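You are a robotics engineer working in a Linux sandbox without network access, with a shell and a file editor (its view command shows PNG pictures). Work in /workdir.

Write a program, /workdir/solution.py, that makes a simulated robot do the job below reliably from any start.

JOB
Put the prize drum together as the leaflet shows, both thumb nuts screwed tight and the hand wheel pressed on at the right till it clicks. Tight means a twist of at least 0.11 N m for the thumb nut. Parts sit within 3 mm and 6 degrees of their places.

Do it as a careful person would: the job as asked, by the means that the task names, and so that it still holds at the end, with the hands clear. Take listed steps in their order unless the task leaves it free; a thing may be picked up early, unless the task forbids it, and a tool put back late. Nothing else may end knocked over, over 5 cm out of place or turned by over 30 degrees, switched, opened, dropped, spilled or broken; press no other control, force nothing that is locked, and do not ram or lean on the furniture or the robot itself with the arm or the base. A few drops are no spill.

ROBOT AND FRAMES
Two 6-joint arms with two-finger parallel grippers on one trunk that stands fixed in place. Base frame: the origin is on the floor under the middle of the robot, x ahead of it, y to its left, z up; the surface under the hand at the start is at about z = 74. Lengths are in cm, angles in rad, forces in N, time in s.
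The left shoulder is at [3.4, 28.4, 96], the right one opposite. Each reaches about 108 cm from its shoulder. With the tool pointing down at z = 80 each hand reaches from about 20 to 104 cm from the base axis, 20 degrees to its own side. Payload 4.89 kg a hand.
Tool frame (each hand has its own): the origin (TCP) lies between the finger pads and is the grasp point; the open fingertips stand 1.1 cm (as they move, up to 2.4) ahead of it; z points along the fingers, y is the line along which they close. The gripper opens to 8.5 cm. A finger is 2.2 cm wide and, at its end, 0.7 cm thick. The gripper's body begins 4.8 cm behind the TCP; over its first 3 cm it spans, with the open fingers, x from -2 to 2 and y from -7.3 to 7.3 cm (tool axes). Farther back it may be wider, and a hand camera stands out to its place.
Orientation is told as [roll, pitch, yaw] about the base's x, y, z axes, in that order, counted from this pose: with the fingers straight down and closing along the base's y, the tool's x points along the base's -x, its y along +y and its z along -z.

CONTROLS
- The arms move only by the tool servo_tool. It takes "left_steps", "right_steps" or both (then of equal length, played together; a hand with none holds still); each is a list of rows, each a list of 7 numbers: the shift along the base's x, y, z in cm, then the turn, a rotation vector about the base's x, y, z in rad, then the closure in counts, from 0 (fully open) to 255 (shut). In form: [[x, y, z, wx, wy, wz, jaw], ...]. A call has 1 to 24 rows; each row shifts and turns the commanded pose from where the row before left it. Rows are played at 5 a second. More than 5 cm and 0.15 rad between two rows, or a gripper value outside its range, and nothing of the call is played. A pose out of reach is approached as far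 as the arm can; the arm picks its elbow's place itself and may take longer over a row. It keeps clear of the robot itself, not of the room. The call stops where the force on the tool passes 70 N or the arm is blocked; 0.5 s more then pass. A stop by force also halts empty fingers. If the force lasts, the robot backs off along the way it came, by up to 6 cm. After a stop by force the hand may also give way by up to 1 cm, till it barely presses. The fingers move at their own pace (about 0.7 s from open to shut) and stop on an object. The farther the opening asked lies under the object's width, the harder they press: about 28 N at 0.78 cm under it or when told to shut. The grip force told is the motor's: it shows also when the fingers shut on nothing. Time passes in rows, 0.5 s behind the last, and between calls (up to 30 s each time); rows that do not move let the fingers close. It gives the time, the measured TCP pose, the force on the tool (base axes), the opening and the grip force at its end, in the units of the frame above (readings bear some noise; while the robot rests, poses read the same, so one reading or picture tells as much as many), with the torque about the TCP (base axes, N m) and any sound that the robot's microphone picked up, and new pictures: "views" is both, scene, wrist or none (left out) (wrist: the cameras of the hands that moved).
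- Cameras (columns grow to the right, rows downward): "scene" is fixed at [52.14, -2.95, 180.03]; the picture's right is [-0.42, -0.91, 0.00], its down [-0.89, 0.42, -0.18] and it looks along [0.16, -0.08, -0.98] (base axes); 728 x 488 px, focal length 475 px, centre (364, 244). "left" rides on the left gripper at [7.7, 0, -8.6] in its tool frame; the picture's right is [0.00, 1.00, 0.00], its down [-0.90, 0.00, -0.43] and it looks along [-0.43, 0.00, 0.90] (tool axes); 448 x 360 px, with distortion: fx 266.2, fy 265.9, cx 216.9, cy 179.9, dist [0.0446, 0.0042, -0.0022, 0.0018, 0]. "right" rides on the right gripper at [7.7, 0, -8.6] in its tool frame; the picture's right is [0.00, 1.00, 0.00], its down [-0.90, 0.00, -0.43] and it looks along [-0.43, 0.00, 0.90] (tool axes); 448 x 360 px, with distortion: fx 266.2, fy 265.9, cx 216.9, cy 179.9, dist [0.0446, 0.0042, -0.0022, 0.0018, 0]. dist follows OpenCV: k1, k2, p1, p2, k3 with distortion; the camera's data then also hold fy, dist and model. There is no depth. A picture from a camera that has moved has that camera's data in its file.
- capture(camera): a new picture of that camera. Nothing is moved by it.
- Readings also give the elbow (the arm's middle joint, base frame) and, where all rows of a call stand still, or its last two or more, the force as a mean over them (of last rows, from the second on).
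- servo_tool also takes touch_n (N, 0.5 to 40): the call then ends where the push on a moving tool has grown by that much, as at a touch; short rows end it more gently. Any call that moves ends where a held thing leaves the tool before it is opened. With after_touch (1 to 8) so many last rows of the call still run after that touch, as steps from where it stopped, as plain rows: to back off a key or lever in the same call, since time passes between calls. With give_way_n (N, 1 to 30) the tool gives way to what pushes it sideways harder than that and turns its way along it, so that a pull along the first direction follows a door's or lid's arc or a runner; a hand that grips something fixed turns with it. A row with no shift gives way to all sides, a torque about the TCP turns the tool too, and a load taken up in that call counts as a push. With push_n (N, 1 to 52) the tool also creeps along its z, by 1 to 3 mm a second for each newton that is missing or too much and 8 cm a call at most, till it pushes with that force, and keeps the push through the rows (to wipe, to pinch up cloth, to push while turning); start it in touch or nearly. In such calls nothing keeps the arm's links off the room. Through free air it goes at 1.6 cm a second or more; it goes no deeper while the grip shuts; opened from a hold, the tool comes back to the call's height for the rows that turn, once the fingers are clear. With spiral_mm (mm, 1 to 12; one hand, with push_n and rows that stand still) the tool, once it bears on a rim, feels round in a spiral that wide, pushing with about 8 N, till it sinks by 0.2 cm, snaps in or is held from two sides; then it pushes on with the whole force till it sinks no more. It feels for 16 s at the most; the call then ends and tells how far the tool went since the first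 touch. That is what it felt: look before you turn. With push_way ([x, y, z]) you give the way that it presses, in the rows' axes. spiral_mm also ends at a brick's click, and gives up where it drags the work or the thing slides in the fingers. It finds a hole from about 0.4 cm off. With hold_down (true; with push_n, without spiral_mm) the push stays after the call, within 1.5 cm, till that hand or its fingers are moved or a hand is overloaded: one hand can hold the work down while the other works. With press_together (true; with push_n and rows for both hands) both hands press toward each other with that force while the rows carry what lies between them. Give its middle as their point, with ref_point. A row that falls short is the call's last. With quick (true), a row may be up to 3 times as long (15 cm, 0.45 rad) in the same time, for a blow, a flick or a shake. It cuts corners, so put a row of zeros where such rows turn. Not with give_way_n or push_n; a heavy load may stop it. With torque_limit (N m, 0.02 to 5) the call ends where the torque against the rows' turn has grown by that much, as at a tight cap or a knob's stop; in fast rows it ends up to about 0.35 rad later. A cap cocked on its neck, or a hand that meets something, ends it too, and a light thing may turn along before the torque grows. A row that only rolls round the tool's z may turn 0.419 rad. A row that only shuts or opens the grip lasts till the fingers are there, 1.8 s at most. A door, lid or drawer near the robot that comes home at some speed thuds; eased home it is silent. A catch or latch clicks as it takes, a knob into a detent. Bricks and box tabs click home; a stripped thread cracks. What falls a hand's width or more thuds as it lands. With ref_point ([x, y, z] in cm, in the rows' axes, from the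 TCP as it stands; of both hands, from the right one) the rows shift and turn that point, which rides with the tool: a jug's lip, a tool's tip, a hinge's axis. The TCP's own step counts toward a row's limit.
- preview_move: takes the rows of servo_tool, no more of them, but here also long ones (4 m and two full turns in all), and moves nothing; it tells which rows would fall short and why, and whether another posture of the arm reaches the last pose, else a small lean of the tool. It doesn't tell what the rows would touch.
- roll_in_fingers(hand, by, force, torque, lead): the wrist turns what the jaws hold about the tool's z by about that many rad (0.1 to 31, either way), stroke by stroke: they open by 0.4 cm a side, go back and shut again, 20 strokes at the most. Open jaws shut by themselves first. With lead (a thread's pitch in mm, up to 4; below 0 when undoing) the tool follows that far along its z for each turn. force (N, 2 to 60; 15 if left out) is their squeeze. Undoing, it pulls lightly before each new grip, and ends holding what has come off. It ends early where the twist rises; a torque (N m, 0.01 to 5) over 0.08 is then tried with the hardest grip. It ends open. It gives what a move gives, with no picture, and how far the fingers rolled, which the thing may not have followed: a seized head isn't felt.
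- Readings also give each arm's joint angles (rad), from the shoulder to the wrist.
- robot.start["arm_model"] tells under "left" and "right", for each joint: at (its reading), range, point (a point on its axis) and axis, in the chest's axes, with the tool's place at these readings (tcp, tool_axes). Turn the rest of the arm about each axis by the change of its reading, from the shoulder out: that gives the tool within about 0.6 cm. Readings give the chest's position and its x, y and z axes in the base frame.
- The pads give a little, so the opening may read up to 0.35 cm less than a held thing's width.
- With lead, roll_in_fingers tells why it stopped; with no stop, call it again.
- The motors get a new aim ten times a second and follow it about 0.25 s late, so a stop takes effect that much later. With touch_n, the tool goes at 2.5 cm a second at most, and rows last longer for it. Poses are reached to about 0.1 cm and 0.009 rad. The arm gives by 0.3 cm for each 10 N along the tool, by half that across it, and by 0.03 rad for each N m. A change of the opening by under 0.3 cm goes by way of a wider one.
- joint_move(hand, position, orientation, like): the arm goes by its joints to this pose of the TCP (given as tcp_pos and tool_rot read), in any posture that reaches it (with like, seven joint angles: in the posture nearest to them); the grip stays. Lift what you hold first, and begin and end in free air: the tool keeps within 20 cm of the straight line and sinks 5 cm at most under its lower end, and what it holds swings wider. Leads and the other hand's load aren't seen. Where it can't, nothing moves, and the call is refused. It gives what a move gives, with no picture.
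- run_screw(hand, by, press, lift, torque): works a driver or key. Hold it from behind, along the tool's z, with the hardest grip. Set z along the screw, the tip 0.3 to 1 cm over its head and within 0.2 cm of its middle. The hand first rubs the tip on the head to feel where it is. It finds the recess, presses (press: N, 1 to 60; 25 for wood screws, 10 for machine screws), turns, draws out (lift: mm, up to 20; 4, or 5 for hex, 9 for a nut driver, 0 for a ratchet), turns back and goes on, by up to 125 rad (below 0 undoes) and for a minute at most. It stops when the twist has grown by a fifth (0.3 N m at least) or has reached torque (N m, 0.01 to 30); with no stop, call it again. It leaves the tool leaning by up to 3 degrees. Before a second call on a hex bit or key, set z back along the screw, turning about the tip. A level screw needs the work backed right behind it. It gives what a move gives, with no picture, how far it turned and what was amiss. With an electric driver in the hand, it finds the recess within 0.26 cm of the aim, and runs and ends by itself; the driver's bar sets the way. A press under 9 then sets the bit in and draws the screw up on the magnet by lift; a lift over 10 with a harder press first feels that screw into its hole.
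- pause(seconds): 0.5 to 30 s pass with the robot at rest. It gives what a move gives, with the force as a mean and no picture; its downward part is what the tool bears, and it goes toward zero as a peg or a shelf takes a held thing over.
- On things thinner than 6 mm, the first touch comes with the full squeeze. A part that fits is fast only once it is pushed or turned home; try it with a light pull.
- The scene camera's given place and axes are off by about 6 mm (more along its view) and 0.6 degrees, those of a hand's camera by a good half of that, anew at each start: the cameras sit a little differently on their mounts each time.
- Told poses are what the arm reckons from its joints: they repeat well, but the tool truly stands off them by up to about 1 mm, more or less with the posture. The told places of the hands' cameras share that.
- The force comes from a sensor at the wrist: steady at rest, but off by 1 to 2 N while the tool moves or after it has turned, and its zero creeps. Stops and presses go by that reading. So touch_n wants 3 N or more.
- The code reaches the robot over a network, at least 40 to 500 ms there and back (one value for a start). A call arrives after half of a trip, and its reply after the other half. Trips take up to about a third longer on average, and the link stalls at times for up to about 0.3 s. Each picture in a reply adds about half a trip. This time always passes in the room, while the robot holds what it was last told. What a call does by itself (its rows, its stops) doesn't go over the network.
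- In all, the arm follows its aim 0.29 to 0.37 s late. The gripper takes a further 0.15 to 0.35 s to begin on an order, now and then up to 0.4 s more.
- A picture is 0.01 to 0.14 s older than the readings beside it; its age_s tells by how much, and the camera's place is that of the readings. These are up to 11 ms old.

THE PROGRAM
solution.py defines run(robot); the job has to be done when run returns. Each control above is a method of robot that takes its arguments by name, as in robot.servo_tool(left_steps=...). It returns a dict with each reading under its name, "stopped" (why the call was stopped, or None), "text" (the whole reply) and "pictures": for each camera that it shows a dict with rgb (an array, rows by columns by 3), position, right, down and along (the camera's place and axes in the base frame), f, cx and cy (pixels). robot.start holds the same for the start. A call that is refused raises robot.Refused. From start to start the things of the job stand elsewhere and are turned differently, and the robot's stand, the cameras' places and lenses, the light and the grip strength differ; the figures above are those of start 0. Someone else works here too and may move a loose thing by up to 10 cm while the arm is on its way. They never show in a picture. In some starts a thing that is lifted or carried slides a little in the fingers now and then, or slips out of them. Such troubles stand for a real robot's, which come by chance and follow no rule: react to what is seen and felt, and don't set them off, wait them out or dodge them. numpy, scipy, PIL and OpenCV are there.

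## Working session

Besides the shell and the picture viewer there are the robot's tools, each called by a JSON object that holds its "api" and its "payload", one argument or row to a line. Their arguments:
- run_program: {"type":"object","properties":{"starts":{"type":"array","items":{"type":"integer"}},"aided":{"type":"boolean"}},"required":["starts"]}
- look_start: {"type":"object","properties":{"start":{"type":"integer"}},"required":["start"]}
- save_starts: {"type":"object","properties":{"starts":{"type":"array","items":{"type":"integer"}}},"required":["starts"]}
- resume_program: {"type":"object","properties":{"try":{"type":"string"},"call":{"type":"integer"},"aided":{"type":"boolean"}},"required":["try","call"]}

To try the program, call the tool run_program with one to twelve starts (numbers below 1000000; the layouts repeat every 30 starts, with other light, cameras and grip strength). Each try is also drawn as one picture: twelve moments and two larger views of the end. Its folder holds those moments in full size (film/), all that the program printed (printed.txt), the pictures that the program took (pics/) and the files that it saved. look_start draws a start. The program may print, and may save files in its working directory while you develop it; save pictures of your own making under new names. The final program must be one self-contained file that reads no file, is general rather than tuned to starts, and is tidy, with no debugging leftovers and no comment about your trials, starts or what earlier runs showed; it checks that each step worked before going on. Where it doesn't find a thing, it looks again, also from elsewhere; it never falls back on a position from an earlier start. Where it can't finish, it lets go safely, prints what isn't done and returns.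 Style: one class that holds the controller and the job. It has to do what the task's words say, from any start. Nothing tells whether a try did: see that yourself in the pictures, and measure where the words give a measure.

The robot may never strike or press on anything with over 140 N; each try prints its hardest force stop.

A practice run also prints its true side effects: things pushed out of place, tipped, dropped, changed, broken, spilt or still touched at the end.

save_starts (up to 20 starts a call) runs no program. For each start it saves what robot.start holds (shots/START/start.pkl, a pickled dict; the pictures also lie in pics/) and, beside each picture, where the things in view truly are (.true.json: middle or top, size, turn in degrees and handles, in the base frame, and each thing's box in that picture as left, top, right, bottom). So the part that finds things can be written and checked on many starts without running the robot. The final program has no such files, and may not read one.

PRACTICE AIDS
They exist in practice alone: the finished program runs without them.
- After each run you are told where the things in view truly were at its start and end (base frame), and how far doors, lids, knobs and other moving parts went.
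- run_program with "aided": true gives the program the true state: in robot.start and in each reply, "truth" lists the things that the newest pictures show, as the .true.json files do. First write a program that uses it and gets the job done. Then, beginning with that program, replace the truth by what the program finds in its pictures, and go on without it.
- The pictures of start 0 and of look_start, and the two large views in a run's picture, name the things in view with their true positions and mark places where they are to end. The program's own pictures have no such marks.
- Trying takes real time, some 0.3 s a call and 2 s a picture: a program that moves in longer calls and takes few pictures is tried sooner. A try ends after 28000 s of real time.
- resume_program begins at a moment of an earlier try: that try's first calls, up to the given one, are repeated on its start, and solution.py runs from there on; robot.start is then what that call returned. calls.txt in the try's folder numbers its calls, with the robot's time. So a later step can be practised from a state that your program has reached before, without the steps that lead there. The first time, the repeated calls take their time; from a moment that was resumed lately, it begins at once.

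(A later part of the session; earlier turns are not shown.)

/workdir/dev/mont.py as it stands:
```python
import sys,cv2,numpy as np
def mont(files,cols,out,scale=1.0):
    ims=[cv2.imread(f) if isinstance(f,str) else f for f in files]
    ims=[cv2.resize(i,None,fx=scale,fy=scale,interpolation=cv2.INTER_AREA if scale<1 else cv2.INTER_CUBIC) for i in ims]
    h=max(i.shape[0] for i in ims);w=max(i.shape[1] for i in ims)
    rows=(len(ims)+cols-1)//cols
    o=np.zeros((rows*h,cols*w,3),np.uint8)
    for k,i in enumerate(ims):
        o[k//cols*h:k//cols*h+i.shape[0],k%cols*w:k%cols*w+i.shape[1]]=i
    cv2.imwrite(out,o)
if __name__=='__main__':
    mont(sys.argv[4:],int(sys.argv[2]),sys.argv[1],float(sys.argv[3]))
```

```bash
cd /workdir && cat src/a_head.py src/b_shapes.py src/c_parts.py
```

```text
"""Puts the prize drum together as its leaflet shows.

Lengths are in cm and angles in rad.  A pose is a 4 x 4 matrix in the robot's base frame.
"""
import itertools
import math

import cv2
import numpy as np
from scipy.spatial.transform import Rotation

X, Y, Z = np.eye(3)
DEG = math.pi / 180
TABLE = 74.0
FELT = TABLE + 0.8
HANDS = ("left", "right")


# ---------------------------------------------------------------------------- geometry

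def unit(v):
    return v / np.maximum(np.linalg.norm(v, axis=-1, keepdims=True), 1e-12)


def turn(vector):
    return Rotation.from_rotvec(vector).as_matrix()


def turn_between(a, b):
    """The rotation vector that takes the axes a to the axes b."""
    return Rotation.from_matrix(b @ a.T).as_rotvec()


def angle(a, b):
    return math.acos(np.clip(unit(a) @ unit(b), -1, 1))


def pose(position=(0, 0, 0), axes=np.eye(3)):
    result = np.eye(4)
    result[:3, :3], result[:3, 3] = axes, position
    return result


def flat(x, y, z, yaw):
    return pose((x, y, z), turn(Z * yaw))


def yaw_of(frame):
    return math.atan2(frame[1, 0], frame[0, 0])


def inverse(frame):
    return pose(-frame[:3, :3].T @ frame[:3, 3], frame[:3, :3].T)


def apply(frame, points):
    return np.asarray(points, float) @ frame[:3, :3].T + frame[:3, 3]


def shifted(frame, shift):
    return pose(frame[:3, 3] + shift, frame[:3, :3])


def turned(frame, vector, pivot):
    spin = turn(vector)
    return pose(pivot + spin @ (frame[:3, 3] - pivot), spin @ frame[:3, :3])


def along(direction, hint):
    """Axes whose z is the direction and whose x lies as near to the hint as it can."""
    z = unit(direction)
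    y = unit(np.cross(z, hint))
    return np.stack([np.cross(y, z), y, z], 1)


# ---------------------------------------------------------------------------- shapes

def circle(radius, z, sides=32, x=0.0, y=0.0):
    a = (np.arange(sides) + 0.5) * 2 * math.pi / sides
    return np.stack([x + radius * np.cos(a), y + radius * np.sin(a), np.full(sides, z)], 1)


def oblong(wide, deep, z, x=0.0, y=0.0):
    return np.array([[x + i * wide / 2, y + j * deep / 2, z] for i, j in ((1, 1), (-1, 1), (-1, -1), (1, -1))])


def closed(ring):
    return np.vstack([ring, ring[:1]])


def solid(foot, top, colour=None, frame=np.eye(4), drawn=True):
    """The convex body between two rings: its faces, and its edges with the two faces at each."""
    foot, top = apply(frame, foot), apply(frame, top)
    n, middle = len(foot), (foot + top).mean(0) / 2
    i, j = np.arange(n), np.roll(np.arange(n), -1)
    caps = [np.cross(ring[1] - ring[0], ring[2] - ring[0]) for ring in (foot, top)]
    normals = unit(np.vstack([np.cross(foot[j] - foot, top - foot), caps]))
    anchors = np.vstack([foot, foot[0], top[0]])
    normals *= np.sign(((anchors - middle) * normals).sum(1))[:, None]
    faces = np.stack([np.r_[i, i, i], np.r_[np.full(n, n), np.full(n, n + 1), np.roll(i, 1)]], 1)
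    return dict(normals=normals, offsets=(normals * anchors).sum(1), faces=faces, colour=colour, drawn=drawn,
                starts=np.vstack([foot, top, foot]), ends=np.vstack([foot[j], top[j], top]),
                sharp=(normals[faces[:, 0]] * normals[faces[:, 1]]).sum(1) < 0.8,
                corners=np.vstack([foot, top]), middle=middle)


def block(wide, deep, z0, z1, x=0.0, y=0.0, **more):
    return solid(oblong(wide, deep, z0, x, y), oblong(wide, deep, z1, x, y), **more)


def lathe(profile, sides=32, **more):
    """The bodies that a list of (radius, height) sweeps round the z axis."""
    return [solid(circle(r0, z0, sides), circle(r1, z1, sides), **more)
            for (r0, z0), (r1, z1) in zip(profile, profile[1:]) if z1 > z0]


def shape(solids=(), rims=(), lining=None):
    """A thing's model: convex bodies, and the rims of its hollows with the colour inside them."""
    return dict(solids=list(solids), rims=list(rims), lining=lining)


def with_part(model, part, frame):
    """A model with the bodies of another added at this pose."""
    bodies = [solid(*np.split(body["corners"], 2), body["colour"], frame, body["drawn"]) for body in part["solids"]]
    return dict(model, solids=model["solids"] + bodies)

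# ---------------------------------------------------------------------------- the kit

BASE_TOP = 2.8
SOCKETS = (np.array([6.8, 3.0, 0.8]), np.array([-6.8, 3.0, 0.8]))
RECESS = np.array([0.0, -5.2, 2.2])
AXLE = np.array([0.0, 3.0, 11.3])
RACK_HOLES = (4.5 * X, -4.5 * X)
STUD_TOP = 12.28
NUT_WIDTH = 2.7
LONG_END, SHORT_END, SLEEVE_END = 10.38, 8.13, 5.87


def half_stud(side):
    a = np.linspace(0.59, math.pi - 0.59, 6)
    ring = np.stack([0.79 * np.cos(a), side * 0.79 * np.sin(a), np.zeros(6)], 1)
    return solid(ring + 11.24 * Z, ring + STUD_TOP * Z, "yellow")


SHAFT = (lathe([(0.63, -SLEEVE_END), (0.63, -2.5)], 16, colour="yellow")
         + lathe([(0.63, 2.5), (0.63, SLEEVE_END)], 16, colour="yellow")
         + lathe([(0.39, -SHORT_END), (0.39, -SLEEVE_END)], 16)
         + lathe([(0.39, SLEEVE_END), (0.39, LONG_END)], 16))
MODELS = dict(
    leaflet=shape([solid(oblong(42, 0.3, 0, 0, -9.5), oblong(42, 0.3, 26.5, 0, 8.0), "white"),
                   solid(oblong(42, 19, 0), oblong(42, 2, 26, 0, 8.7), drawn=False)]),
    tray=shape([block(25, 26, 0, 0.8, drawn=False)]
               + [block(0.5, 26, 0, 1.4, side * 12.25, 0, drawn=False) for side in (1, -1)]
               + [block(25, 0.5, 0, 1.4, 0, side * 12.75, drawn=False) for side in (1, -1)],
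               [closed(oblong(24, 25, 1.4))], "green"),
    rack=shape([block(15, 5, 0, 1.6, colour="timber")]),
    base=shape([block(19.9, 16.9, 0, BASE_TOP, colour="timber")],
               [closed(oblong(1.66, 2.26, BASE_TOP, *socket[:2])) for socket in SOCKETS]
               + [closed(circle(2.35, BASE_TOP, 24, *RECESS[:2]))]),
    dish=shape(lathe([(2.13, 0), (2.71, 2.25)], colour="white")),
    post=shape([block(1.6, 2.2, 0, 10.1, colour="timber"), half_stud(1), half_stud(-1)]
               + [block(1.6, 0.66, 10.1, 11.24, 0, side * 0.77, colour="timber") for side in (1, -1)]),
    drum=shape(lathe([(5.0, -2.5), (5.19, -2.3), (5.19, 2.3), (5.0, 2.5)], 8, colour="red") + SHAFT),
    nut=shape(lathe([(1.325, 0), (1.325, 1.72)], colour="yellow"), [closed(circle(0.8, 0, 16))]),
    wheel=shape(lathe([(0.96, 0), (0.96, 1.4), (1.8, 1.4), (2.09, 1.65), (2.09, 2.6), (1.8, 2.92)], colour="blue")))

# Once mounted, the drum spins freely: its body is then only something in the way, with no known outline.
MOUNTED = dict(MODELS, drum=shape(lathe([(5.2, -2.5), (5.2, 2.5)], 16, drawn=False) + SHAFT))

# For each kind of thing: how many there are; the colour, radius and height of the patch that it shows from above;
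# how far from that patch to search for it; the middle of its body; and the ways it can rest, the usual one first
# (a tilt in degrees about its x and y, and the yaws that look different).
KINDS = dict(
    leaflet=dict(count=1, colour="white", radius=12, height=8, search=22, middle=0,
                 rests=[(0, 0, range(-138, -41, 8))]),
    tray=dict(count=2, colour="green", radius=11, height=1, search=6, middle=0, rests=[(0, 0, range(-135, -44, 6))]),
    base=dict(count=1, colour="timber", radius=8, height=2.9, search=5, middle=0, rests=[(0, 0, range(0, 360, 6))]),
    rack=dict(count=1, colour="timber", radius=3.5, height=1.6, search=6, middle=0, rests=[(0, 0, range(0, 180, 6))]),
    post=dict(count=2, colour="timber", radius=1.5, height=1.5, search=4, middle=6.0,
              rests=[(0, 0, range(0, 180, 10)), (90, 0, range(0, 360, 8)), (0, 90, range(0, 360, 8))]),
    drum=dict(count=1, colour="red", radius=3.5, height=7, search=3, middle=0,
              rests=[(90, 0, range(0, 360, 6)), (49, 0, range(0, 360, 10)), (122, 0, range(0, 360, 10))]),
    dish=dict(count=1, colour="white", radius=2.5, height=2, search=2, middle=1.1,
              rests=[(0, 0, [0]), (76, 0, range(0, 360, 20)), (180, 0, [0])]),
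    wheel=dict(count=1, colour="blue", radius=2, height=2.2, search=2, middle=2.1,
               rests=[(0, 0, [0]), (57, 0, range(0, 360, 20)), (180, 0, [0])]),
    nut=dict(count=2, colour="yellow", radius=1.3, height=1.5, search=2, middle=0.9,
             rests=[(0, 0, [0]), (90, 0, range(0, 360, 20)), (180, 0, [0])]))
PARTS = ("post", "drum", "dish", "wheel", "nut")

# The leaflet's steps: a name, the kind of part, its pose on the base, the way out of that place, and how deep it goes.
NUT_RUN = 0.45
STEPS = [("the dish in the recess", "dish", pose(RECESS), Z, 0.6),
         ("the right post in its socket", "post", pose(SOCKETS[0]), Z, 2.0),
         ("the left post in its socket", "post", pose(SOCKETS[1]), Z, 2.0),
         ("the drum in the posts' slots", "drum", pose(AXLE, along(X, Y)), Z, 2.17),
         ("the right thumb nut screwed tight", "nut", pose(SOCKETS[0] + (11.25 + NUT_RUN) * Z), Z, 0.58),
         ("the left thumb nut screwed tight", "nut", pose(SOCKETS[1] + (11.25 + NUT_RUN) * Z), Z, 0.58),
         ("the hand wheel pressed on", "wheel", pose(AXLE + 9.0 * X, along(X, Y)), X, 1.4)]


def resting(kind, rest, x, y, floor, yaw):
    """The pose of a thing that rests on a floor with the middle of its body over x, y."""
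    axes = turn(Z * yaw) @ turn(np.array([rest[0], rest[1], 0]) * DEG)
    lowest = min((body["corners"] @ axes[2]).min() for body in MODELS[kind]["solids"])
    return pose((x - axes[0, 2] * KINDS[kind]["middle"], y - axes[1, 2] * KINDS[kind]["middle"], floor - lowest), axes)


def middle_of(thing):
    return apply(thing["frame"], KINDS[thing["kind"]]["middle"] * Z)


def floor_under(points, things):
    """The height of the table, a tray's felt or the base's top under these points."""
    height = np.full(np.shape(points)[:-1], TABLE)
    for thing in things:
        if thing["kind"] in ("tray", "base"):
            corner = thing["model"]["solids"][0]["corners"].max(0)
            inside = (np.abs(apply(inverse(thing["frame"]), points)[..., :2]) < corner[:2]).all(-1)
            height = np.where(inside, TABLE + corner[2], height)
    return height


def fingertip(width):
    """How far ahead of the TCP the fingers end at this opening."""
    return math.sqrt(5.715 ** 2 - (width / 2 - 0.6) ** 2) - 3.28


def pads(width):
    """The outline, in the tool frame, that the finger pads show against what lies beyond them."""
    path = np.array([[1.1, 0.6, 0], [1.1, 0, 0], [-1.1, 0, 0], [-1.1, 0, -3.73], [-1.1, 0.4, -3.73]])
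    path += [0.03, 0.495 * width + 0.015, fingertip(width) - 0.085]
    return shape([], [path, path * [1, -1, 1]])


def fingers(width):
    """Bodies, in the tool frame, that cover all that the hand's camera sees of the gripper."""
    tip, bodies = fingertip(width), []
    for side in (1, -1):
        bodies.append(solid(oblong(2.5, 2.3, tip - 3.9, 0, side * (width / 2 + 1.05)),
                            oblong(2.5, 1.0, tip + 0.1, 0, side * (width / 2 + 0.4))))
        bodies.append(solid(oblong(4.2, 6.0, -8.0, 0, side * 3.4),
                            oblong(4.2, 3.0, tip - 3.6, 0, side * (width / 2 + 1.3))))
    return bodies
```

```bash
cd /workdir && cat src/d_vision.py src/e_find.py
```

```text
# ---------------------------------------------------------------------------- pictures

def project(view, points):
    """Pixels of points in the base frame, and their depths."""
    local = apply(inverse(view["camera"]), points)
    depth = np.maximum(local[..., 2], 1e-3)
    x, y = local[..., 0] / depth, local[..., 1] / depth
    k1, k2, p1, p2, k3 = view["dist"]
    r2 = np.minimum(x * x + y * y, 4.0)
    gain = 1 + r2 * (k1 + r2 * (k2 + r2 * k3))
    bent = np.stack([x * gain + 2 * p1 * x * y + p2 * (r2 + 2 * x * x),
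                     y * gain + p1 * (r2 + 2 * y * y) + 2 * p2 * x * y], -1)
    return bent * view["focal"] + view["centre"], local[..., 2]


def framed(view, pixels, margin):
    height, width = view["rgb"].shape[:2]
    return ((pixels >= margin) & (pixels <= np.array([width, height]) - 1 - margin)).all(-1)


def sample(image, pixels):
    pixels = pixels.astype(np.float32)
    return cv2.remap(image, pixels[..., 0], pixels[..., 1], cv2.INTER_LINEAR, borderMode=cv2.BORDER_REPLICATE)


def hidden(eye, points, frame, solids):
    """Which points the bodies at this pose hide from the eye."""
    back = inverse(frame)
    eye, points = apply(back, eye), apply(back, points)
    result = np.zeros(len(points), bool)
    for body in solids:
        start = body["normals"] @ eye - body["offsets"] + 0.012
        slope = (points - eye) @ body["normals"].T
        cross = -start / np.where(np.abs(slope) < 1e-9, 1e-9, slope)
        enters = np.where(slope < 0, cross, 0).max(1)
        leaves = np.where(slope >= 0, cross, 1).min(1)
        result |= enters < np.minimum(leaves, 1)
    return result


def outline(view, model, frame, screens=(), step=3.0):
    """Points on the edges of a thing that this view shows, with their pixels and outward normals."""
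    eye = view["camera"][:3, 3]
    local = apply(inverse(frame), eye)
    starts, ends, inner, colours = [], [], [], []
    for body in model["solids"]:
        facing = (body["normals"] @ local > body["offsets"])[body["faces"]]
        rim = facing[:, 0] != facing[:, 1]
        keep = (rim | (facing.all(1) & body["sharp"])) & body["drawn"]
        starts.append(body["starts"][keep])
        ends.append(body["ends"][keep])
        inner.append(np.tile(body["middle"], (keep.sum(), 1)))
        colours += [body["colour"] if outer else None for outer in rim[keep]]
    for path in model["rims"]:
        starts.append(path[:-1])
        ends.append(path[1:])
        inner.append(np.tile(path.mean(0), (len(path) - 1, 1)))
        colours += [model["lining"]] * (len(path) - 1)
    starts, ends, inner = (apply(frame, np.vstack(v)) for v in (starts, ends, inner))
    length = np.linalg.norm(project(view, starts)[0] - project(view, ends)[0], axis=1)
    count = np.clip(np.round(length / step), 1, 60).astype(int)
    edge = np.repeat(np.arange(len(count)), count)
    share = (np.arange(len(edge)) - np.repeat(np.cumsum(count) - count, count) + 0.5) / count[edge]
    way = (ends - starts)[edge]
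    points = starts[edge] + way * share[:, None]
    pixels, depth = project(view, points)
    tangent = unit(project(view, points + 0.01 * unit(way))[0] - pixels)
    normals = tangent[:, ::-1] * [1, -1]
    normals *= np.sign(((pixels - project(view, inner[edge])[0]) * normals).sum(1, keepdims=True) + 1e-9)
    keep = framed(view, pixels, 3) & (depth > 2)
    for place, solids in [(frame, model["solids"]), *view["screens"], *screens]:
        keep[keep] = ~hidden(eye, points[keep], place, solids)
    points, pixels, normals = points[keep], pixels[keep], normals[keep]
    pull = np.stack([((project(view, points + 0.01 * axis)[0] - pixels) * normals).sum(1) / 0.01
                     for axis in (X, Y, Z)], 1)
    return dict(points=points, pixels=pixels, normals=normals, pull=pull, edge=edge[keep], share=share[keep],
                weights=np.minimum(length / count / step, 1)[edge][keep],
                colours=np.array(colours, object)[edge][keep])


def edge_profiles(view, line, reach):
    """How much of an edge the picture shows at each half pixel along the normals of an outline."""
    offsets = np.arange(-round(2 * reach) - 4, round(2 * reach) + 5) / 2
    across = line["pixels"][:, None] + line["normals"][:, None] * offsets[None, :, None]
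    side = (line["normals"][:, ::-1] * [1, -1])[:, None]
    rgb = sum(sample(view["rgb"], across + side * s) for s in (-1, 0, 1)) / 3
    slope = rgb[:, 2:] - rgb[:, :-2]
    grey = slope.mean(2, keepdims=True)
    size = np.sqrt(grey[..., 0] ** 2 + 4 * ((slope - grey) ** 2).sum(2))
    light = cv2.blur(rgb.mean(2), (13, 1))[:, 1:-1] + 15
    return size[:, 3:-3], (size / light)[:, 3:-3], across[:, 4:-4]


def nearest_edges(view, line, reach):
    """For each point of an outline, how far outward the picture's edge lies, and how clear it is."""
    size, contrast, _ = edge_profiles(view, line, reach + 1)
    offsets = (np.arange(size.shape[1]) - size.shape[1] // 2) / 2
    peak = np.zeros(size.shape, bool)
    peak[:, 2:-2] = (size[:, 2:-2] >= size[:, 1:-3]) & (size[:, 2:-2] > size[:, 3:-1])
    merit = peak * contrast / (contrast + 0.12) * np.exp(-0.5 * (offsets / (0.6 * reach)) ** 2)
    row, best = np.arange(len(size)), np.clip(merit.argmax(1), 2, size.shape[1] - 3)
    before, at, after = (size[row, best + k] for k in (-2, 0, 2))
    fine = np.clip((before - after) / np.minimum(2 * (before - 2 * at + after), -1e-6), -0.5, 0.5)
    clear = np.clip((contrast[row, best] - 0.025) / 0.08, 0, 1) * (merit[row, best] > 0)
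    return offsets[best] + fine, clear


def rows_of(line, axes, pivot):
    """Pixels that an outline moves outward for shifts along, and turns about, these axes."""
    return np.hstack([line["pull"] @ axes, np.cross(line["points"] - pivot, line["pull"]) @ axes])


def moved(frame, step, axes, pivot):
    return shifted(turned(frame, axes @ step[3:], pivot), axes @ step[:3])


def fit(views, things, reaches=(3, 2, 1.5), mount=None):
    """Moves things till their outlines lie on the edges in the views.

    A thing may shift along and turn about its "axes" by about its "spread".  With the spread of a
    camera's mount, the views' camera is moved too and its correction is returned.
    """
    spread = np.concatenate([thing["spread"] for thing in things] + [np.zeros(6) if mount is None else mount])
    total, correction = np.zeros(len(spread)), np.eye(4)
    for reach in reaches:
        rows, misses, weights, owners = [], [], [], []
        for view, (k, thing) in itertools.product(views, enumerate(things)):
            others = [(other["frame"], other["model"]["solids"]) for other in things if other is not thing]
            line = outline(view, thing["model"], thing["frame"], others)
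            if len(line["pixels"]) == 0:
                continue
            miss, clear = nearest_edges(view, line, reach)
            row = np.zeros((len(miss), len(spread)))
            row[:, 6 * k:6 * k + 6] = rows_of(line, thing["axes"], apply(thing["frame"], thing["pivot"]))
            row[:, -6:] = -rows_of(line, view["camera"][:3, :3], view["camera"][:3, 3])
            rows.append(row * spread)
            misses.append(miss)
            weights.append(np.stack([line["weights"], clear], 1))
            owners.append(np.full(len(miss), k))
        if not rows:
            break
        rows, misses, owners = np.vstack(rows), np.concatenate(misses), np.concatenate(owners)
        length, clear = np.vstack(weights).T
        step = np.zeros(len(spread))
        for scale in np.geomspace(reach, 0.3 * reach, 5):
            weight = length * clear / (1 + ((misses - rows @ step) / scale) ** 2) ** 2
            step = np.linalg.solve(rows.T @ (rows * weight[:, None]) + np.eye(len(step)),
                                   rows.T @ (weight * misses) - total)
        total += step
        near = clear * (np.abs(misses - rows @ step) < 0.9)
        step *= spread
        for k, thing in enumerate(things):
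            pivot = apply(thing["frame"], thing["pivot"])
            thing["frame"] = moved(thing["frame"], step[6 * k:6 * k + 6], thing["axes"], pivot)
            thing["length"] = length[owners == k].sum()
            thing["support"] = (length * near)[owners == k].sum() / max(thing["length"], 1)
        change = pose(step[-6:-3], turn(step[-3:]))
        correction = correction @ change
        for view in views:
            view["camera"] = view["camera"] @ change
    return correction


def calibrate(view, width):
    """A hand camera's true place on its tool, from where it shows the finger pads, and how well they fit."""
    view = dict(view, screens=[])
    target = thing_of(pads(width), view["tool"], np.zeros(6))
    line = outline(view, target["model"], target["frame"])
    contrast = edge_profiles(view, line, 30)[1]
    contrast = cv2.blur(contrast / (contrast + 0.15), (5, 1))
    shifts = np.array(list(itertools.product(*[np.arange(-0.9, 0.91, 0.06)] * 2, np.arange(-1.35, 1.36, 0.15))))
    places = np.clip(np.round(60 - 2 * shifts @ (line["pull"] @ view["camera"][:3, :3]).T).astype(int), 0, 120)
    scores = contrast[np.arange(len(contrast)), places].mean(1) - 0.02 * (shifts ** 2).sum(1)
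    view["camera"] = view["camera"] @ pose(shifts[scores.argmax()])
    fit([view], [target], (3, 2, 1.5, 1.5), np.array([1, 1, 1, 0.002, 0.002, 0.004]))
    return inverse(view["tool"]) @ view["camera"], target["support"]


def likeliest_mount(estimates):
    """Of several (mount, support), the mount that lies nearest to the well-supported others."""
    places = np.array([mount[:3, 3] for mount, _ in estimates])
    weights = np.array([support for _, support in estimates]) ** 4
    spread = np.linalg.norm(places[:, None] - places, axis=2).clip(0, 0.2) @ weights
    return estimates[spread.argmin()][0]


def thing_of(model, frame, spread, axes=np.eye(3), pivot=(0, 0, 0)):
    return dict(model=model, frame=frame, spread=np.array(spread, float), axes=axes, pivot=pivot,
                support=0.0, length=0.0)


def ramp(value, low, high):
    return np.clip((value - low) / (high - low), 0, 1)


def chroma(rgb):
    logs = np.log(cv2.GaussianBlur(rgb, (0, 0), 0.8) + 6)
    return logs[..., 0] - logs[..., 1], logs[..., 1] - logs[..., 2]


def wood_cast(rgb):
    """The colour in which a camera shows the table's wood."""
    u, v = chroma(rgb)
    wood = (u > 0.03) & (u < 0.45) & (v > 0.15) & (v < 0.75) & (rgb.mean(2) > 50)
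    return (np.median(u[wood]), np.median(v[wood])) if wood.sum() > 2000 else (0.15, 0.29)


def tints(rgb, cast):
    """How much each pixel looks like each of the kit's colours, from 0 to 1."""
    u, v = (channel - zero for channel, zero in zip(chroma(rgb), cast))
    light = rgb.mean(2) / np.percentile(rgb[::4, ::4].mean(2), 75)
    red, blue = ramp(u, 0.28, 0.45), ramp(-v, 0.48, 0.62)
    yellow = ramp(v - 1.2 * np.maximum(u - 0.05, 0), 0.18, 0.35)
    green = ramp(0.8 * v - u, 0.08, 0.2) * ramp(-u, 0.12, 0.25)
    plain = (1 - red) * (1 - yellow) * (1 - green) * (1 - blue)
    maps = dict(red=red, blue=blue * ramp(-u, 0.1, 0.25), yellow=yellow, green=green,
                white=plain * ramp(-v, 0.08, 0.15) * ramp(light, 0.4, 0.7), timber=plain * ramp(u, 0.02, 0.09),
                ground=np.maximum(green, plain * ramp(v, -0.18, -0.1) * ramp(light, 0.15, 0.3)))
    return {name: image.astype(np.float32) for name, image in maps.items()}


def edge_field(rgb):
    """The picture's edges as vectors of up to unit length, at twice the angle of their normals."""
    smooth = cv2.GaussianBlur(rgb, (0, 0), 0.7)
    grey = smooth.mean(2, keepdims=True)
    image = np.dstack([grey, 2 * (smooth - grey)])
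    dx, dy = cv2.Sobel(image, -1, 1, 0) / 8, cv2.Sobel(image, -1, 0, 1) / 8
    floor = (0.04 * (cv2.blur(grey, (7, 7)) + 15)) ** 2
    field = np.dstack([(dx * dx - dy * dy).sum(2), (2 * dx * dy).sum(2)])
    return field / ((dx * dx + dy * dy).sum(2) + floor)[..., None]


def evidence(maps, line, pixels, gap):
    """How much each point of an outline, at these pixels, has an edge, and its colour only on its inner side."""
    nx, ny = line["normals"].T
    score = (sample(maps["edges"], pixels) * np.stack([nx * nx - ny * ny, 2 * nx * ny], 1)).sum(-1)
    for colour in set(line["colours"]) - {None}:
        own = line["colours"] == colour
        step = gap * line["normals"][own]
        score[:, own] += sample(maps[colour], pixels[:, own] - step) - sample(maps[colour], pixels[:, own] + step)
    return score * framed(maps, pixels, 1)


def search(view, model, frames, shifts, grain):
    """Tries a thing at the frames, each moved by each shift; gives (score, pose) for each frame, the best first."""
    blur = max(0.6 * grain * view["focal"][0] / np.linalg.norm(frames[0][:3, 3] - view["camera"][:3, 3]), 0.7)
    colours = {body["colour"] for body in model["solids"]} | {model["lining"]}
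    maps = {name: cv2.GaussianBlur(view[name], (0, 0), blur) for name in colours - {None} | {"edges"}}
    maps.update(rgb=view["rgb"], edges=maps["edges"] * max(0.8 * blur, 1))
    found = []
    for frame in frames:
        line = outline(view, model, frame, step=max(3, 1.5 * blur))
        if len(line["points"]) > 3:
            pixels = project(view, line["points"] + shifts[:, None])[0]
            scores = evidence(maps, line, pixels, 1 + blur) @ line["weights"] / (line["weights"].sum() + 4)
            found.append((scores.max(), shifted(frame, shifts[scores.argmax()])))
    return sorted(found, key=lambda entry: -entry[0])


def varied(found):
    """The poses that a search found, without those that are turned much like a better one."""
    frames = []
    for _, frame in found:
        if all(np.linalg.norm(frame[:3, :3] - other[:3, :3]) > 0.55 for other in frames):
            frames.append(frame)
    return frames


def grid(radius, grain, first=X, second=Y):
    steps = np.arange(-round(radius / grain), round(radius / grain) + 1) * grain
    return np.array([a * first + b * second for a in steps for b in steps if math.hypot(a, b) < radius + grain / 2])


def patches(view, kind, things):
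    """Places among the things, the likeliest first, where the view shows a patch of a kind's colour and size."""
    size = KINDS[kind]
    points = np.stack(np.meshgrid(np.arange(30, 125, 0.5), np.arange(-80, 65, 0.5), 0, indexing="ij"), -1)[:, :, 0]
    points[..., 2] = floor_under(points, things) + size["height"]
    pixels, depth = project(view, points)
    seen = framed(view, pixels, 1) & (depth > 3)
    for place, solids in view["screens"]:
        seen[seen] = ~hidden(view["camera"][:3, 3], points[seen], place, solids)
    colour, ground = (sample(view[name], pixels) * seen for name in (size["colour"], "ground"))

    def mean(image, radius):
        return cv2.blur(image, (2 * round(1.77 * radius) + 1,) * 2)

    wide = 1.3 * size["radius"] + 2
    score = (mean(colour, size["radius"]) - mean(colour, wide)) * ramp(mean(ground, wide), 0.1, 0.3)
    places = []
    while len(places) < 6 and score.max() > 0.1:
        places.append(points[np.unravel_index(score.argmax(), score.shape)])
        score[np.linalg.norm(points - places[-1], axis=2) < 1.8 * size["radius"]] = 0
    return places


def judge(view, thing):
    """Rates a fitted thing: its "match" is the mean evidence on its outline, its "merit" also grows with its length."""
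    line = outline(view, thing["model"], thing["frame"])
    scores = evidence(view, line, line["pixels"][None], 2)[0] if len(line["points"]) else np.zeros(0)
    length = line["weights"].sum()
    thing["match"] = scores @ line["weights"] / (length + 4)
    thing["merit"] = (thing["match"] + thing["support"] - 0.8) * math.sqrt(length)
    return thing


def convincing(thing, foreseen):
    """Whether a fitted thing is really there.  A post has nearly the table's colour, so its outline must tell."""
    if thing["kind"] != "post":
        return thing["match"] > 0.8 and thing["support"] > 0.45
    if foreseen and thing["frame"][2, 2] > 0.9:
        return thing["match"] > 0.33 and thing["support"] > 0.6
    return thing["match"] > 0.6 and thing["support"] > 0.76


def apart(place, things):
    return all(np.linalg.norm((place - middle_of(thing))[:2]) > 1.5 * KINDS[thing["kind"]]["radius"] for thing in things)


def recognise(view, kind, model, floors, place, radius, rests):
    """The pose of the thing of this kind that rests within the radius of the place, as the view shows it."""
    grain = max(KINDS[kind]["radius"] / 10, radius / 8, 0.25)
    middle, floor, things = KINDS[kind]["middle"] * Z, float(floor_under(place, floors)), []
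    for rest in rests:
        frames = [resting(kind, rest, place[0], place[1], floor, yaw * DEG) for yaw in rest[2]]
        for frame in varied(search(view, model, frames, grid(radius, grain), grain))[:6]:
            spins = [turned(frame, Z * yaw * DEG, apply(frame, middle)) for yaw in (0, -2.5, 2.5)[:len(frames)]]
            for _, frame in search(view, model, spins, grid(grain, grain / 3), grain / 3)[:1]:
                thing = thing_of(model, frame, (1, 1, 0.1, 0.01, 0.01, 0.1), pivot=middle)
                fit([view], [thing])
                things.append(dict(judge(view, thing), kind=kind, rest=rest, seen_in=view["number"],
                                   close="tool" in view))
    return max(things, key=lambda thing: thing["merit"] + 0.3 * (thing["rest"] is rests[0]), default=None)


def refind(view, thing, frames, shifts, grain):
    """The thing fitted to the view from where it was, or from one of these trial poses if that fits much better."""
    fits = [dict(thing, frame=frame) for frame in [thing["frame"]]
            + [frame for _, frame in search(view, thing["model"], frames, shifts, grain)[:3]]]
    for trial in fits:
        fit([view], [trial])
        step = np.array([apply(trial["frame"] - thing["frame"], thing["pivot"]),
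                         turn_between(thing["frame"][:3, :3], trial["frame"][:3, :3])]) @ thing["axes"]
        judge(view, trial)["merit"] -= 0.15 * np.abs(step.ravel() / thing["spread"]).sum()
    return max(fits, key=lambda trial: trial["merit"])


def share_shown(view, thing):
    """How much of a thing lies in a view and is hidden by nothing else."""
    points = apply(thing["frame"], np.vstack([(3 * body["corners"] + body["middle"]) / 4
                                              for body in thing["model"]["solids"]]))
    pixels, depth = project(view, points)
    seen = framed(view, pixels, 3) & (depth > 3)
    for place, solids in view["screens"]:
        seen[seen] = ~hidden(view["camera"][:3, 3], points[seen], place, solids)
    return seen.mean()
```

```bash
cd /workdir && cat src/f_arm.py; cat dev/debug.py; cat dev/lg.sh dev/ed.py dev/vw.py
```

```text
# ---------------------------------------------------------------------------- the arms

SHOULDER = np.array([6.0, -42.0, 96.0])
UPPER_ARM, FOREARM, WRIST_OFFSET, WRIST_NECK, HAND_LENGTH = 42.5, 39.2, 13.4, 10.0, 24.2
FULL_REACH = 80.8
MIRROR = np.diag([1.0, -1.0, 1.0, 1.0])
DOWN = np.diag([-1.0, 1.0, -1.0])
CAMERA_MOUNT = pose((7.67, 0, -8.66), along(np.array([-0.4303, 0, 0.9027]), Y))
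PARKED = dict(left=pose((35, 38, 108), DOWN), right=pose((35, -42, 108), DOWN))
OPEN = 8.5
SLACK = 1.6
STAND_OFF = 7.0
BARRED = 1000.0

# What a hand keeps out of: the robot's trunk, the other arm where it is parked, and the room beyond the table's ends.
KEEP_OUT = {hand: (np.eye(4), [block(34, 56, 0, 110), block(40, 22, 103, 150, 22, -side * 41),
                               block(200, 20, 0, 112, 60, 66), block(200, 20, 0, 112, 60, -92)])
            for hand, side in (("left", 1), ("right", -1))}

# The space that loose things can take up anywhere on the table.
CLUTTER = (np.eye(4), [block(120, 200, TABLE, TABLE + 15, 100)])


def dot(a, b):
    return (a * b).sum(-1)


def headings(pan):
    ahead = np.stack([np.cos(pan), np.sin(pan), 0 * pan], -1)
    return ahead, np.cross(Z, ahead)


def posture(hand, tools):
    """For poses of a tool: the arm's pan, the reach and height of its wrist, and the wrist's pitch, bend and roll.

    The left arm is reckoned as the right arm's mirror image.
    """
    tools = tools if hand == "right" else MIRROR @ tools @ MIRROR
    x, z = tools[..., :3, 0], tools[..., :3, 2]
    wrist = tools[..., :3, 3] - HAND_LENGTH * z - SHOULDER
    span = np.maximum(np.hypot(wrist[..., 0], wrist[..., 1]), WRIST_OFFSET)
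    pan = np.arctan2(wrist[..., 1], wrist[..., 0]) - np.arcsin(WRIST_OFFSET / span)
    ahead, side = headings(pan)
    neck = unit(np.cross(z, side))
    wrist = wrist - WRIST_NECK * neck
    return np.stack([pan, dot(wrist, ahead), wrist[..., 2], np.arctan2(-neck[..., 2], dot(neck, ahead)),
                     np.arccos(np.clip(dot(z, side), -1, 1)),
                     np.arctan2(dot(z, np.cross(x, neck)), -dot(x, neck))], -1)


def arm_at(hand, postures):
    """For a list of postures: the tool's poses, and points along the middle of the wrist and the forearm."""
    _, reach, height, pitch, bend, roll = postures.T[:, :, None]
    ahead, side = headings(postures[:, 0])
    neck = ahead * np.cos(pitch) - Z * np.sin(pitch)
    z = side * np.cos(bend) + np.cross(side, neck) * np.sin(bend)
    x = -neck * np.cos(roll) - np.cross(z, neck) * np.sin(roll)
    end = SHOULDER + ahead * reach + Z * height
    wrist = end + WRIST_OFFSET * side + WRIST_NECK * neck
    span = np.hypot(reach, height)
    slope = np.arctan2(height, reach) - np.arccos(np.clip(
        (span ** 2 + FOREARM ** 2 - UPPER_ARM ** 2) / (2 * span * FOREARM), -1, 1))
    forearm = ahead * np.cos(slope) + Z * np.sin(slope)
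    points = np.stack([wrist, wrist - WRIST_NECK * neck, end + WRIST_OFFSET / 2 * side, end,
                       end - 10 * forearm, end - 20 * forearm], 1)
    tools = np.tile(np.eye(4), (len(postures), 1, 1))
    tools[:, :3] = np.stack([x, np.cross(z, x), z, wrist + HAND_LENGTH * z], -1)
    return (tools, points) if hand == "right" else (MIRROR @ tools @ MIRROR, points * [1, -1, 1])


def strain(postures):
    """How near to their limits these postures take the arm's joints."""
    _, reach, height, pitch, bend, roll = np.moveaxis(postures, -1, 0)
    span = np.hypot(reach, height)
    nearness = np.stack([(span - 76) / (FULL_REACH - 76), (30 - span) / 8, (np.abs(pitch) - 1.2) / 0.6,
                         (np.abs(bend - math.pi / 2) - 0.7) / 0.5, (np.abs(roll) - 2.5) / 0.45])
    return np.where(nearness.max(0) > 1, BARRED, (2 * np.maximum(nearness, 0) ** 2).sum(0) + 0.05 * roll ** 2)


def hand_spheres(width):
    """Spheres that cover a hand: their places in the tool frame, their radii, and the gap that each should keep."""
    tip, y = fingertip(max(width - SLACK, 0)), width / 2
    finger = ([(x, y + 0.35, tip - 0.35, 0.35, 0.6) for x in (-0.75, 0, 0.75)]
              + [(x, y + 0.55, tip - 1.9, 0.55, 0.8) for x in (-0.6, 0.6)]
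              + [(0, y + 1.1, tip - 3.9, 1.3, 1.0), (0, 3.6 + 0.4 * y, -6.0, 2.0, 1.5)])
    body = [(0, 0, -7.3, 2.5, 1.0), (0, 0, -11.5, 4.3, 2), (0, 0, -17, 4.5, 2), (8.2, 0, -9.7, 3.2, 2)]
    return np.array(finger + [(x, -y, *rest) for x, y, *rest in finger] + body)


def distances(points, scenery):
    """How far each point lies at least from the table and from every body, as far as that is near."""
    result = points[..., 2] - TABLE
    for frame, solids in scenery:
        corners = apply(frame, np.vstack([body["corners"] for body in solids]))
        near = ((points > corners.min(0) - 10) & (points < corners.max(0) + 10)).all(-1)
        local, least = apply(inverse(frame), points[near]), result[near]
        for body in solids:
            outside = np.maximum(body["corners"].min(0) - local, local - body["corners"].max(0)).clip(0)
            gap = np.sqrt(dot(outside, outside))
            close = gap < np.minimum(least, 10)
            faces = (local[close] @ body["normals"].T - body["offsets"]).max(-1)
            least[close] = np.minimum(least[close], np.maximum(gap[close], faces))
        result[near] = least
    return result


def gaps(hand, postures, spheres, scenery):
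    """For each posture, the gaps that the hand's spheres and the arm keep, and the gaps that they should keep."""
    tools, arm = arm_at(hand, postures)
    points = np.concatenate([(spheres[:, :3] @ tools[:, :3, :3].transpose(0, 2, 1)) + tools[:, None, :3, 3], arm], 1)
    radii, wanted = np.vstack([spheres[:, 3:], np.tile([5.5, 3.0], (arm.shape[1], 1))]).T
    return distances(points, scenery + [KEEP_OUT[hand]]) - radii, wanted


def difficulty(hand, tools, width, scenery):
    """How awkward and how tight each of these poses is, with the way to it from the stand-off."""
    worst = np.zeros(len(tools))
    for back in (0, STAND_OFF / 2, STAND_OFF):
        free = worst < BARRED
        postures = posture(hand, tools[free] @ pose(-back * Z))
        cost = strain(postures)
        fine = cost < BARRED
        kept, wanted = gaps(hand, postures[fine], hand_spheres(OPEN if back == STAND_OFF else width), scenery)
        room = (kept / wanted).min(1)
        cost[fine] += np.where(room < 0.15, BARRED, 3 * np.maximum(1 - room, 0) ** 2)
        worst[free] = np.maximum(worst[free], cost)
    return worst


def step_between(a, b):
    return np.r_[b[:3, 3] - a[:3, 3], turn_between(a[:3, :3], b[:3, :3])]


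def unlike(tools, tool):
    """How differently these tools are turned from another, from 0 to 1."""
    return np.linalg.norm(tools[..., :3, :3] - tool[:3, :3], axis=(-1, -2)).clip(0, 1)


def route(hand, start, goal, spheres, scenery):
    """Poses from the start to the goal: up, across by the arm's joints and down again, as low as is clear."""
    ends, heights = posture(hand, np.array([start, goal])), np.array([start[2, 3], goal[2, 3]])
    best = None
    for level in heights.min() + np.arange(0, 46, 3):
        tops = ends.copy()
        tops[:, 2] += np.maximum(level - heights, 0)
        tops[:, 1] = np.minimum(tops[:, 1], np.sqrt(FULL_REACH ** 2 - tops[:, 2] ** 2))
        gap = min(gaps(hand, np.linspace(*tops, 40), spheres, scenery)[0].min(), 3.0)
        if best is None or gap > best[0] + 0.1:
            best = gap, tops
        if gap == 3.0:
            break
    path = [start]
    for leg in zip([ends[0], *best[1]], [*best[1], ends[1]]):
        tools = arm_at(hand, np.linspace(*leg, 9))[0]
        steps = np.array([step_between(a, b) for a, b in zip(tools, tools[1:])])
        count = 8 * max(np.linalg.norm(steps[:, :3], axis=1).max() / 3, np.linalg.norm(steps[:, 3:], axis=1).max() / 0.12)
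        path += list(arm_at(hand, np.linspace(*leg, math.ceil(count) + 1))[0][1:])
    return path


# ---------------------------------------------------------------------------- grasps

def grasps(width, height, backs, leans, first=np.eye(3), penalty=0.0):
    """Ways to hold a part at this height on its axis: the width held, the tool's pose in its frame, and a cost."""
    return [(width, pose(height * Z, first @ turn(Y * lean * DEG) @ DOWN) @ pose(-back * Z), penalty + 0.4 * rank)
            for lean in leans for rank, back in enumerate(backs)]


def spins(count):
    return np.array([flat(0, 0, 0, 2 * math.pi * k / count) for k in range(count)])


ANY_LEAN = range(-165, 181, 15)
GRASPS = dict(
    dish=grasps(5.4, 2.0, (1.0, 1.5, 2.0), ANY_LEAN),
    post=[grasp for width, first in ((2.2, np.eye(3)), (1.6, turn(Z * 90 * DEG)))
          for grasp in grasps(width, 9.0, (0.3, 1.9), range(-90, 91, 15), first)],
    drum=[grasp for side in (1, -1) for grasp in grasps(5.0, 0, (3.4,), (-15, 0, 15), turn(X * side * 90 * DEG))],
    nut=grasps(NUT_WIDTH, 0.95, (1.7, 2.0, 2.35), ANY_LEAN),
    wheel=grasps(4.15, 2.1, (1.0, 1.4, 1.75), ANY_LEAN))
SPINS = dict(dish=spins(24), post=spins(2), drum=spins(8), nut=spins(24), wheel=spins(24))


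def lean_cost(tools, resting_part):
    """Leaning tools cost more, and a part that lies loose is taken with the fingers closing on the level."""
    lean = np.arccos(np.clip(-tools[..., 2, 2], -1, 1))
    aslant = (np.abs(tools[..., 2, 1]) > 0.2) & resting_part
    return np.where((lean > 92 * DEG) | aslant, BARRED, (lean / (45 * DEG)) ** 2)


def grasp_costs(kind, frame, scenery, resting_part=True):
    """What it costs to hold a part at this pose, for each hand, grasp and spin, and the tool's poses."""
    widths, holds, penalties = (np.array(column) for column in zip(*GRASPS[kind]))
    tools = frame @ SPINS[kind][None] @ holds[:, None]
    costs = np.tile(lean_cost(tools, resting_part) + penalties[:, None] / 2, (2, 1, 1))
    for (k, hand), width in itertools.product(enumerate(HANDS), set(widths)):
        chosen = (costs[k] < 5) & (widths == width)[:, None]
        costs[k][chosen] += difficulty(hand, tools[chosen], width + SLACK, scenery)
    return np.where(costs < 20, costs, BARRED), tools


# ======================= development hooks (never in the final file)
import pickle, time, traceback
np.set_printoptions(suppress=True, precision=2, linewidth=200)
LOG = open("log.txt", "w"); VIEWS = []; NC = [0]; SETBACKS = [0]; MAXCALLS = 700; MAXSET = 4
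def say(*a): print(*a, file=LOG, flush=True)
def vec(v, n=2): return "(" + " ".join("%.*f" % (n, x) for x in v) + ")"
def fr(f): return vec(f[:3, 3]) + "z" + vec(f[:3, 2]) + "y%.0f" % (yaw_of(f) / DEG)
def wrap(name, before=None, after=None):
    old = getattr(DrumAssembly, name)
    def new(self, *a, **k):
        if before: before(self, *a, **k)
        try: r = old(self, *a, **k)
        except (RuntimeError, LookupError) as e:
            if not getattr(e, "told", 0): say("!!", name, "c%d" % NC[0], e); e.told = 1
            SETBACKS[0] += name == "attempt"
            raise
        if after: after(self, r, *a, **k)
        return r
    setattr(DrumAssembly, name, new)
class Tap:
    def __init__(s, r): s.r = r; s.start = r.start; s.Refused = r.Refused
    def __getattr__(s, n):
        def f(**k):
            if NC[0] > MAXCALLS or SETBACKS[0] > MAXSET: raise KeyboardInterrupt
            r = getattr(s.r, n)(**k); NC[0] += 1
            if n == "capture": return r
            ex = [l[:150].replace("the force on the tool changed by as much as was asked", "touch").split("; the commanded")[0] for l in r["text"].split("\n") if not l.startswith(("t:", "left_", "right_", "chest", "left joints", "right joints", "taken", "picture", "left:", "right:"))]
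            h = "left" if "left_steps" in k or k.get("hand") == "left" else "right"
            if ex or "touch_n" in k or "push_n" in k:
                say("    c%d" % NC[0], h[0], k.get("touch_n", ""), vec(r[h + "_tcp_pos"]), "F" + vec(r[h + "_contact_force"], 1), "w", r[h + "_gripper_width"], "; ".join(ex))
            return r
        return f
def after_view(s, v, camera, reply):
    v["n"] = len(VIEWS) + 1
    VIEWS.append(dict({k: v[k] for k in ("camera", "focal", "centre", "dist", "screens", "tool", "n", "number") if k in v}, rgb=v["rgb"].astype(np.uint8), name=camera, cast=s.casts[camera],
                      things=[dict(t) for t in s.things], load=s.load and dict(s.load), truth=reply.get("truth"), expected=dict(s.expected), models=dict(s.models)))
    say("view", v["n"], camera, "c%d" % NC[0], "t%.0f" % s.readings["t"], fr(v["tool"]) if "tool" in v else "", "mount" + vec(s.mounts[camera][-1][0][:3, 3]) + "%.2f" % s.mounts[camera][-1][1] if camera in HANDS and s.width(camera) > 8.4 and len(s.mounts[camera]) < 12 else "")
wrap("view_of", after=after_view)
def after_survey(s, r, v, kinds):
    say("   things", "; ".join("%s%s r%d y%.0f m%.2f s%.2f" % (t["kind"], vec(middle_of(t), 1), t["rest"][0] + t["rest"][1], yaw_of(t["frame"]) / DEG, t["match"], t["support"]) for t in s.things if t.get("seen_in") == v["number"]),
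        "| missing", [k for k in KINDS if len(s.known(k)) < s.expected[k]])
    VIEWS[-1].setdefault("fits", []).extend((t["model"], t["frame"]) for t in s.things if t.get("seen_in") == v["number"])
wrap("survey", after=after_survey)
wrap("plan", after=lambda s, p, *a: say("  plan", p["thing"]["kind"], "%.1f" % p["cost"], p["hand"], p["width"], fr(p["tool"]), ("spot " + fr(p["spot"]["frame"])) if p["spot"] else ""))
wrap("mount", before=lambda s, kind, *a: say("=== mount", kind, "c%d" % NC[0], "t%.0f" % s.readings["t"], "cpu %.0f" % time.process_time()))
wrap("push_home", after=lambda s, r, tool, out, depth: say("  push", s.load["kind"], r, fr(tool), "err", vec((s.tool(s.load["hand"]) - tool)[:3, 3])))
wrap("is_caught", after=lambda s, r, *a: say("  caught", r))
wrap("sits", after=lambda s, r, *a: say("  sits", a[1], r))
for n in ("call", "move", "travel", "pick_up", "insert", "line_up", "attempt", "reach_for", "measure_load", "measure_base", "tighten", "placing_pose", "approach", "comb"): wrap(n)
_refind = refind
def refind(view, thing, *a):
    r = _refind(view, thing, *a)
    d = step_between(thing["frame"], r["frame"]); d[:3] = apply(r["frame"] - thing["frame"], thing["pivot"])
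    import sys
    say("   refind", sys._getframe(1).f_code.co_name[-4:], fr(r["frame"]), "moved", vec(d[:3] @ thing["axes"]), vec(d[3:] @ thing["axes"] / DEG, 1), "m%.2f s%.2f L%.0f" % (r["match"], r["support"], r["length"]))
    VIEWS[-1].setdefault("fits", []).append((r["model"], r["frame"], view["screens"])); VIEWS[-1].setdefault("refinds", []).append((sys._getframe(1).f_code.co_name, thing, a, view["screens"], r))
    return r
_convincing = convincing
def convincing(r, foreseen):
    ok = _convincing(r, foreseen)
    if not ok and (foreseen or r["match"] > 0.7): say("     rejected", "foreseen" if foreseen else "", r["kind"], vec(middle_of(r), 1), "r%d m%.2f s%.2f" % (sum(r.get("rest", (0, 0))[:2]), r["match"], r["support"]))
    return ok
_run = run
def run(robot):
    try: _run(Tap(robot))
    except KeyboardInterrupt: print("CUT OFF by the dev hook")
    except Exception as e: say(traceback.format_exc()); print("CRASH", repr(e)[:200])
    finally:
        say("end cpu %.0f" % time.process_time()); pickle.dump(VIEWS, open("views.pkl", "wb"))
#!/bin/bash
# lg.sh run pattern-for-things [from] [to]
f=$(ls -d /workdir/runs/$1*)/log.txt
sed -n "${3:-1},${4:-\$}p" $f | python3 -c "
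import sys,re
for l in sys.stdin:
    l=l.rstrip()
    if l.startswith('   things'):
        a,b=l[10:].split('|'); l='   things '+'; '.join(x.strip() for x in a.split(';') if re.search('$2',x))+' |'+b.replace(\"'\",'')
    if l.startswith('view'): l=re.sub(r'z\(.*?\)|mount.*','',l)
    print(l[:200])
"
def sub(f,a,b):
    f='/workdir/'+f; s=open(f).read(); assert s.count(a)==1,(f,a,s.count(a)); open(f,'w').write(s.replace(a,b))
def redef(f,name,new):
    """replace a whole def (top level or method) by new text"""
    import re
    f='/workdir/'+f; s=open(f).read()
    m=re.search(r'^( *)def %s\('%name,s,re.M); assert m,name
    ind=len(m.group(1)); L=s[m.start():].split('\n'); k=1
    while k<len(L) and (not L[k].strip() or len(L[k])-len(L[k].lstrip())>ind): k+=1
    while not L[k-1].strip(): k-=1
    end=m.start()+len('\n'.join(L[:k]))
    open(f,'w').write(s[:m.start()]+new.strip('\n')+s[end:])
import sys,glob,pickle
sys.path.insert(0,'/workdir/dev')
from mont import mont
exec(''.join(open(f).read() for f in sorted(glob.glob('/workdir/src/[a-g]_*.py'))))
np.set_printoptions(suppress=True,linewidth=200,precision=2)
def views(run):
    d=sorted(glob.glob(f'/workdir/runs/{run}*'))[0] if not run.startswith('/') else run
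    return {v['n']:v for v in pickle.load(open(d+'/views.pkl','rb'))}
def full(v):
    v=dict(v,rgb=v['rgb'].astype(np.float32)); v.update(tints(v['rgb'],v['cast']),edges=edge_field(v['rgb'])); return v
def draw(view,items,scale=2,crop=None,gain=1.2):
    im=cv2.resize(np.clip(view['rgb'][:,:,::-1].astype(np.float32)*gain,0,255).astype(np.uint8),None,fx=scale,fy=scale,interpolation=cv2.INTER_CUBIC)
    P=[np.zeros((0,2))]
    for model,frame,*scr in items:
        l=outline(dict(view,screens=scr[0]) if scr else view,model,frame); P.append(l['pixels'])
        for p in l['pixels']: cv2.circle(im,tuple(int(x) for x in ((p+0.5)*scale-0.5)*16),12,(255,255,0),-1,cv2.LINE_AA,4)
    P=np.vstack(P)
    if crop and len(P):
        a=np.maximum(P.min(0)-crop,0)*scale; b=(P.max(0)+crop)*scale
        im=im[int(a[1]):int(b[1]),int(a[0]):int(b[0])]
    cv2.putText(im,str(view['n']),(5,20),0,0.7,(0,255,255),2)
    return im
if __name__=='__main__':
    V=views(sys.argv[1]); ns=[int(a) for a in sys.argv[2].split(',')]; sc=float(sys.argv[3]) if sys.argv[3:] else 1.5
    mont([draw(V[n],V[n].get('fits',[]),sc) for n in ns],2 if len(ns)<=4 else 3,'/workdir/v/m.png',1)
    for n in ns:
        if V[n]['load'] and V[n]['truth']:
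            k=V[n]['load']['kind']; tl=V[n]['tool']
            t=min((t for t in V[n]['truth'] if k in t['name'] and 'tray' not in t['name']),key=lambda t:np.linalg.norm(t['centre']-tl[:3,3]))
            print(n,'in hand',apply(inverse(tl),t['centre']),'tilt',t['tilt'],'foot',t['foot_top_z'])
```

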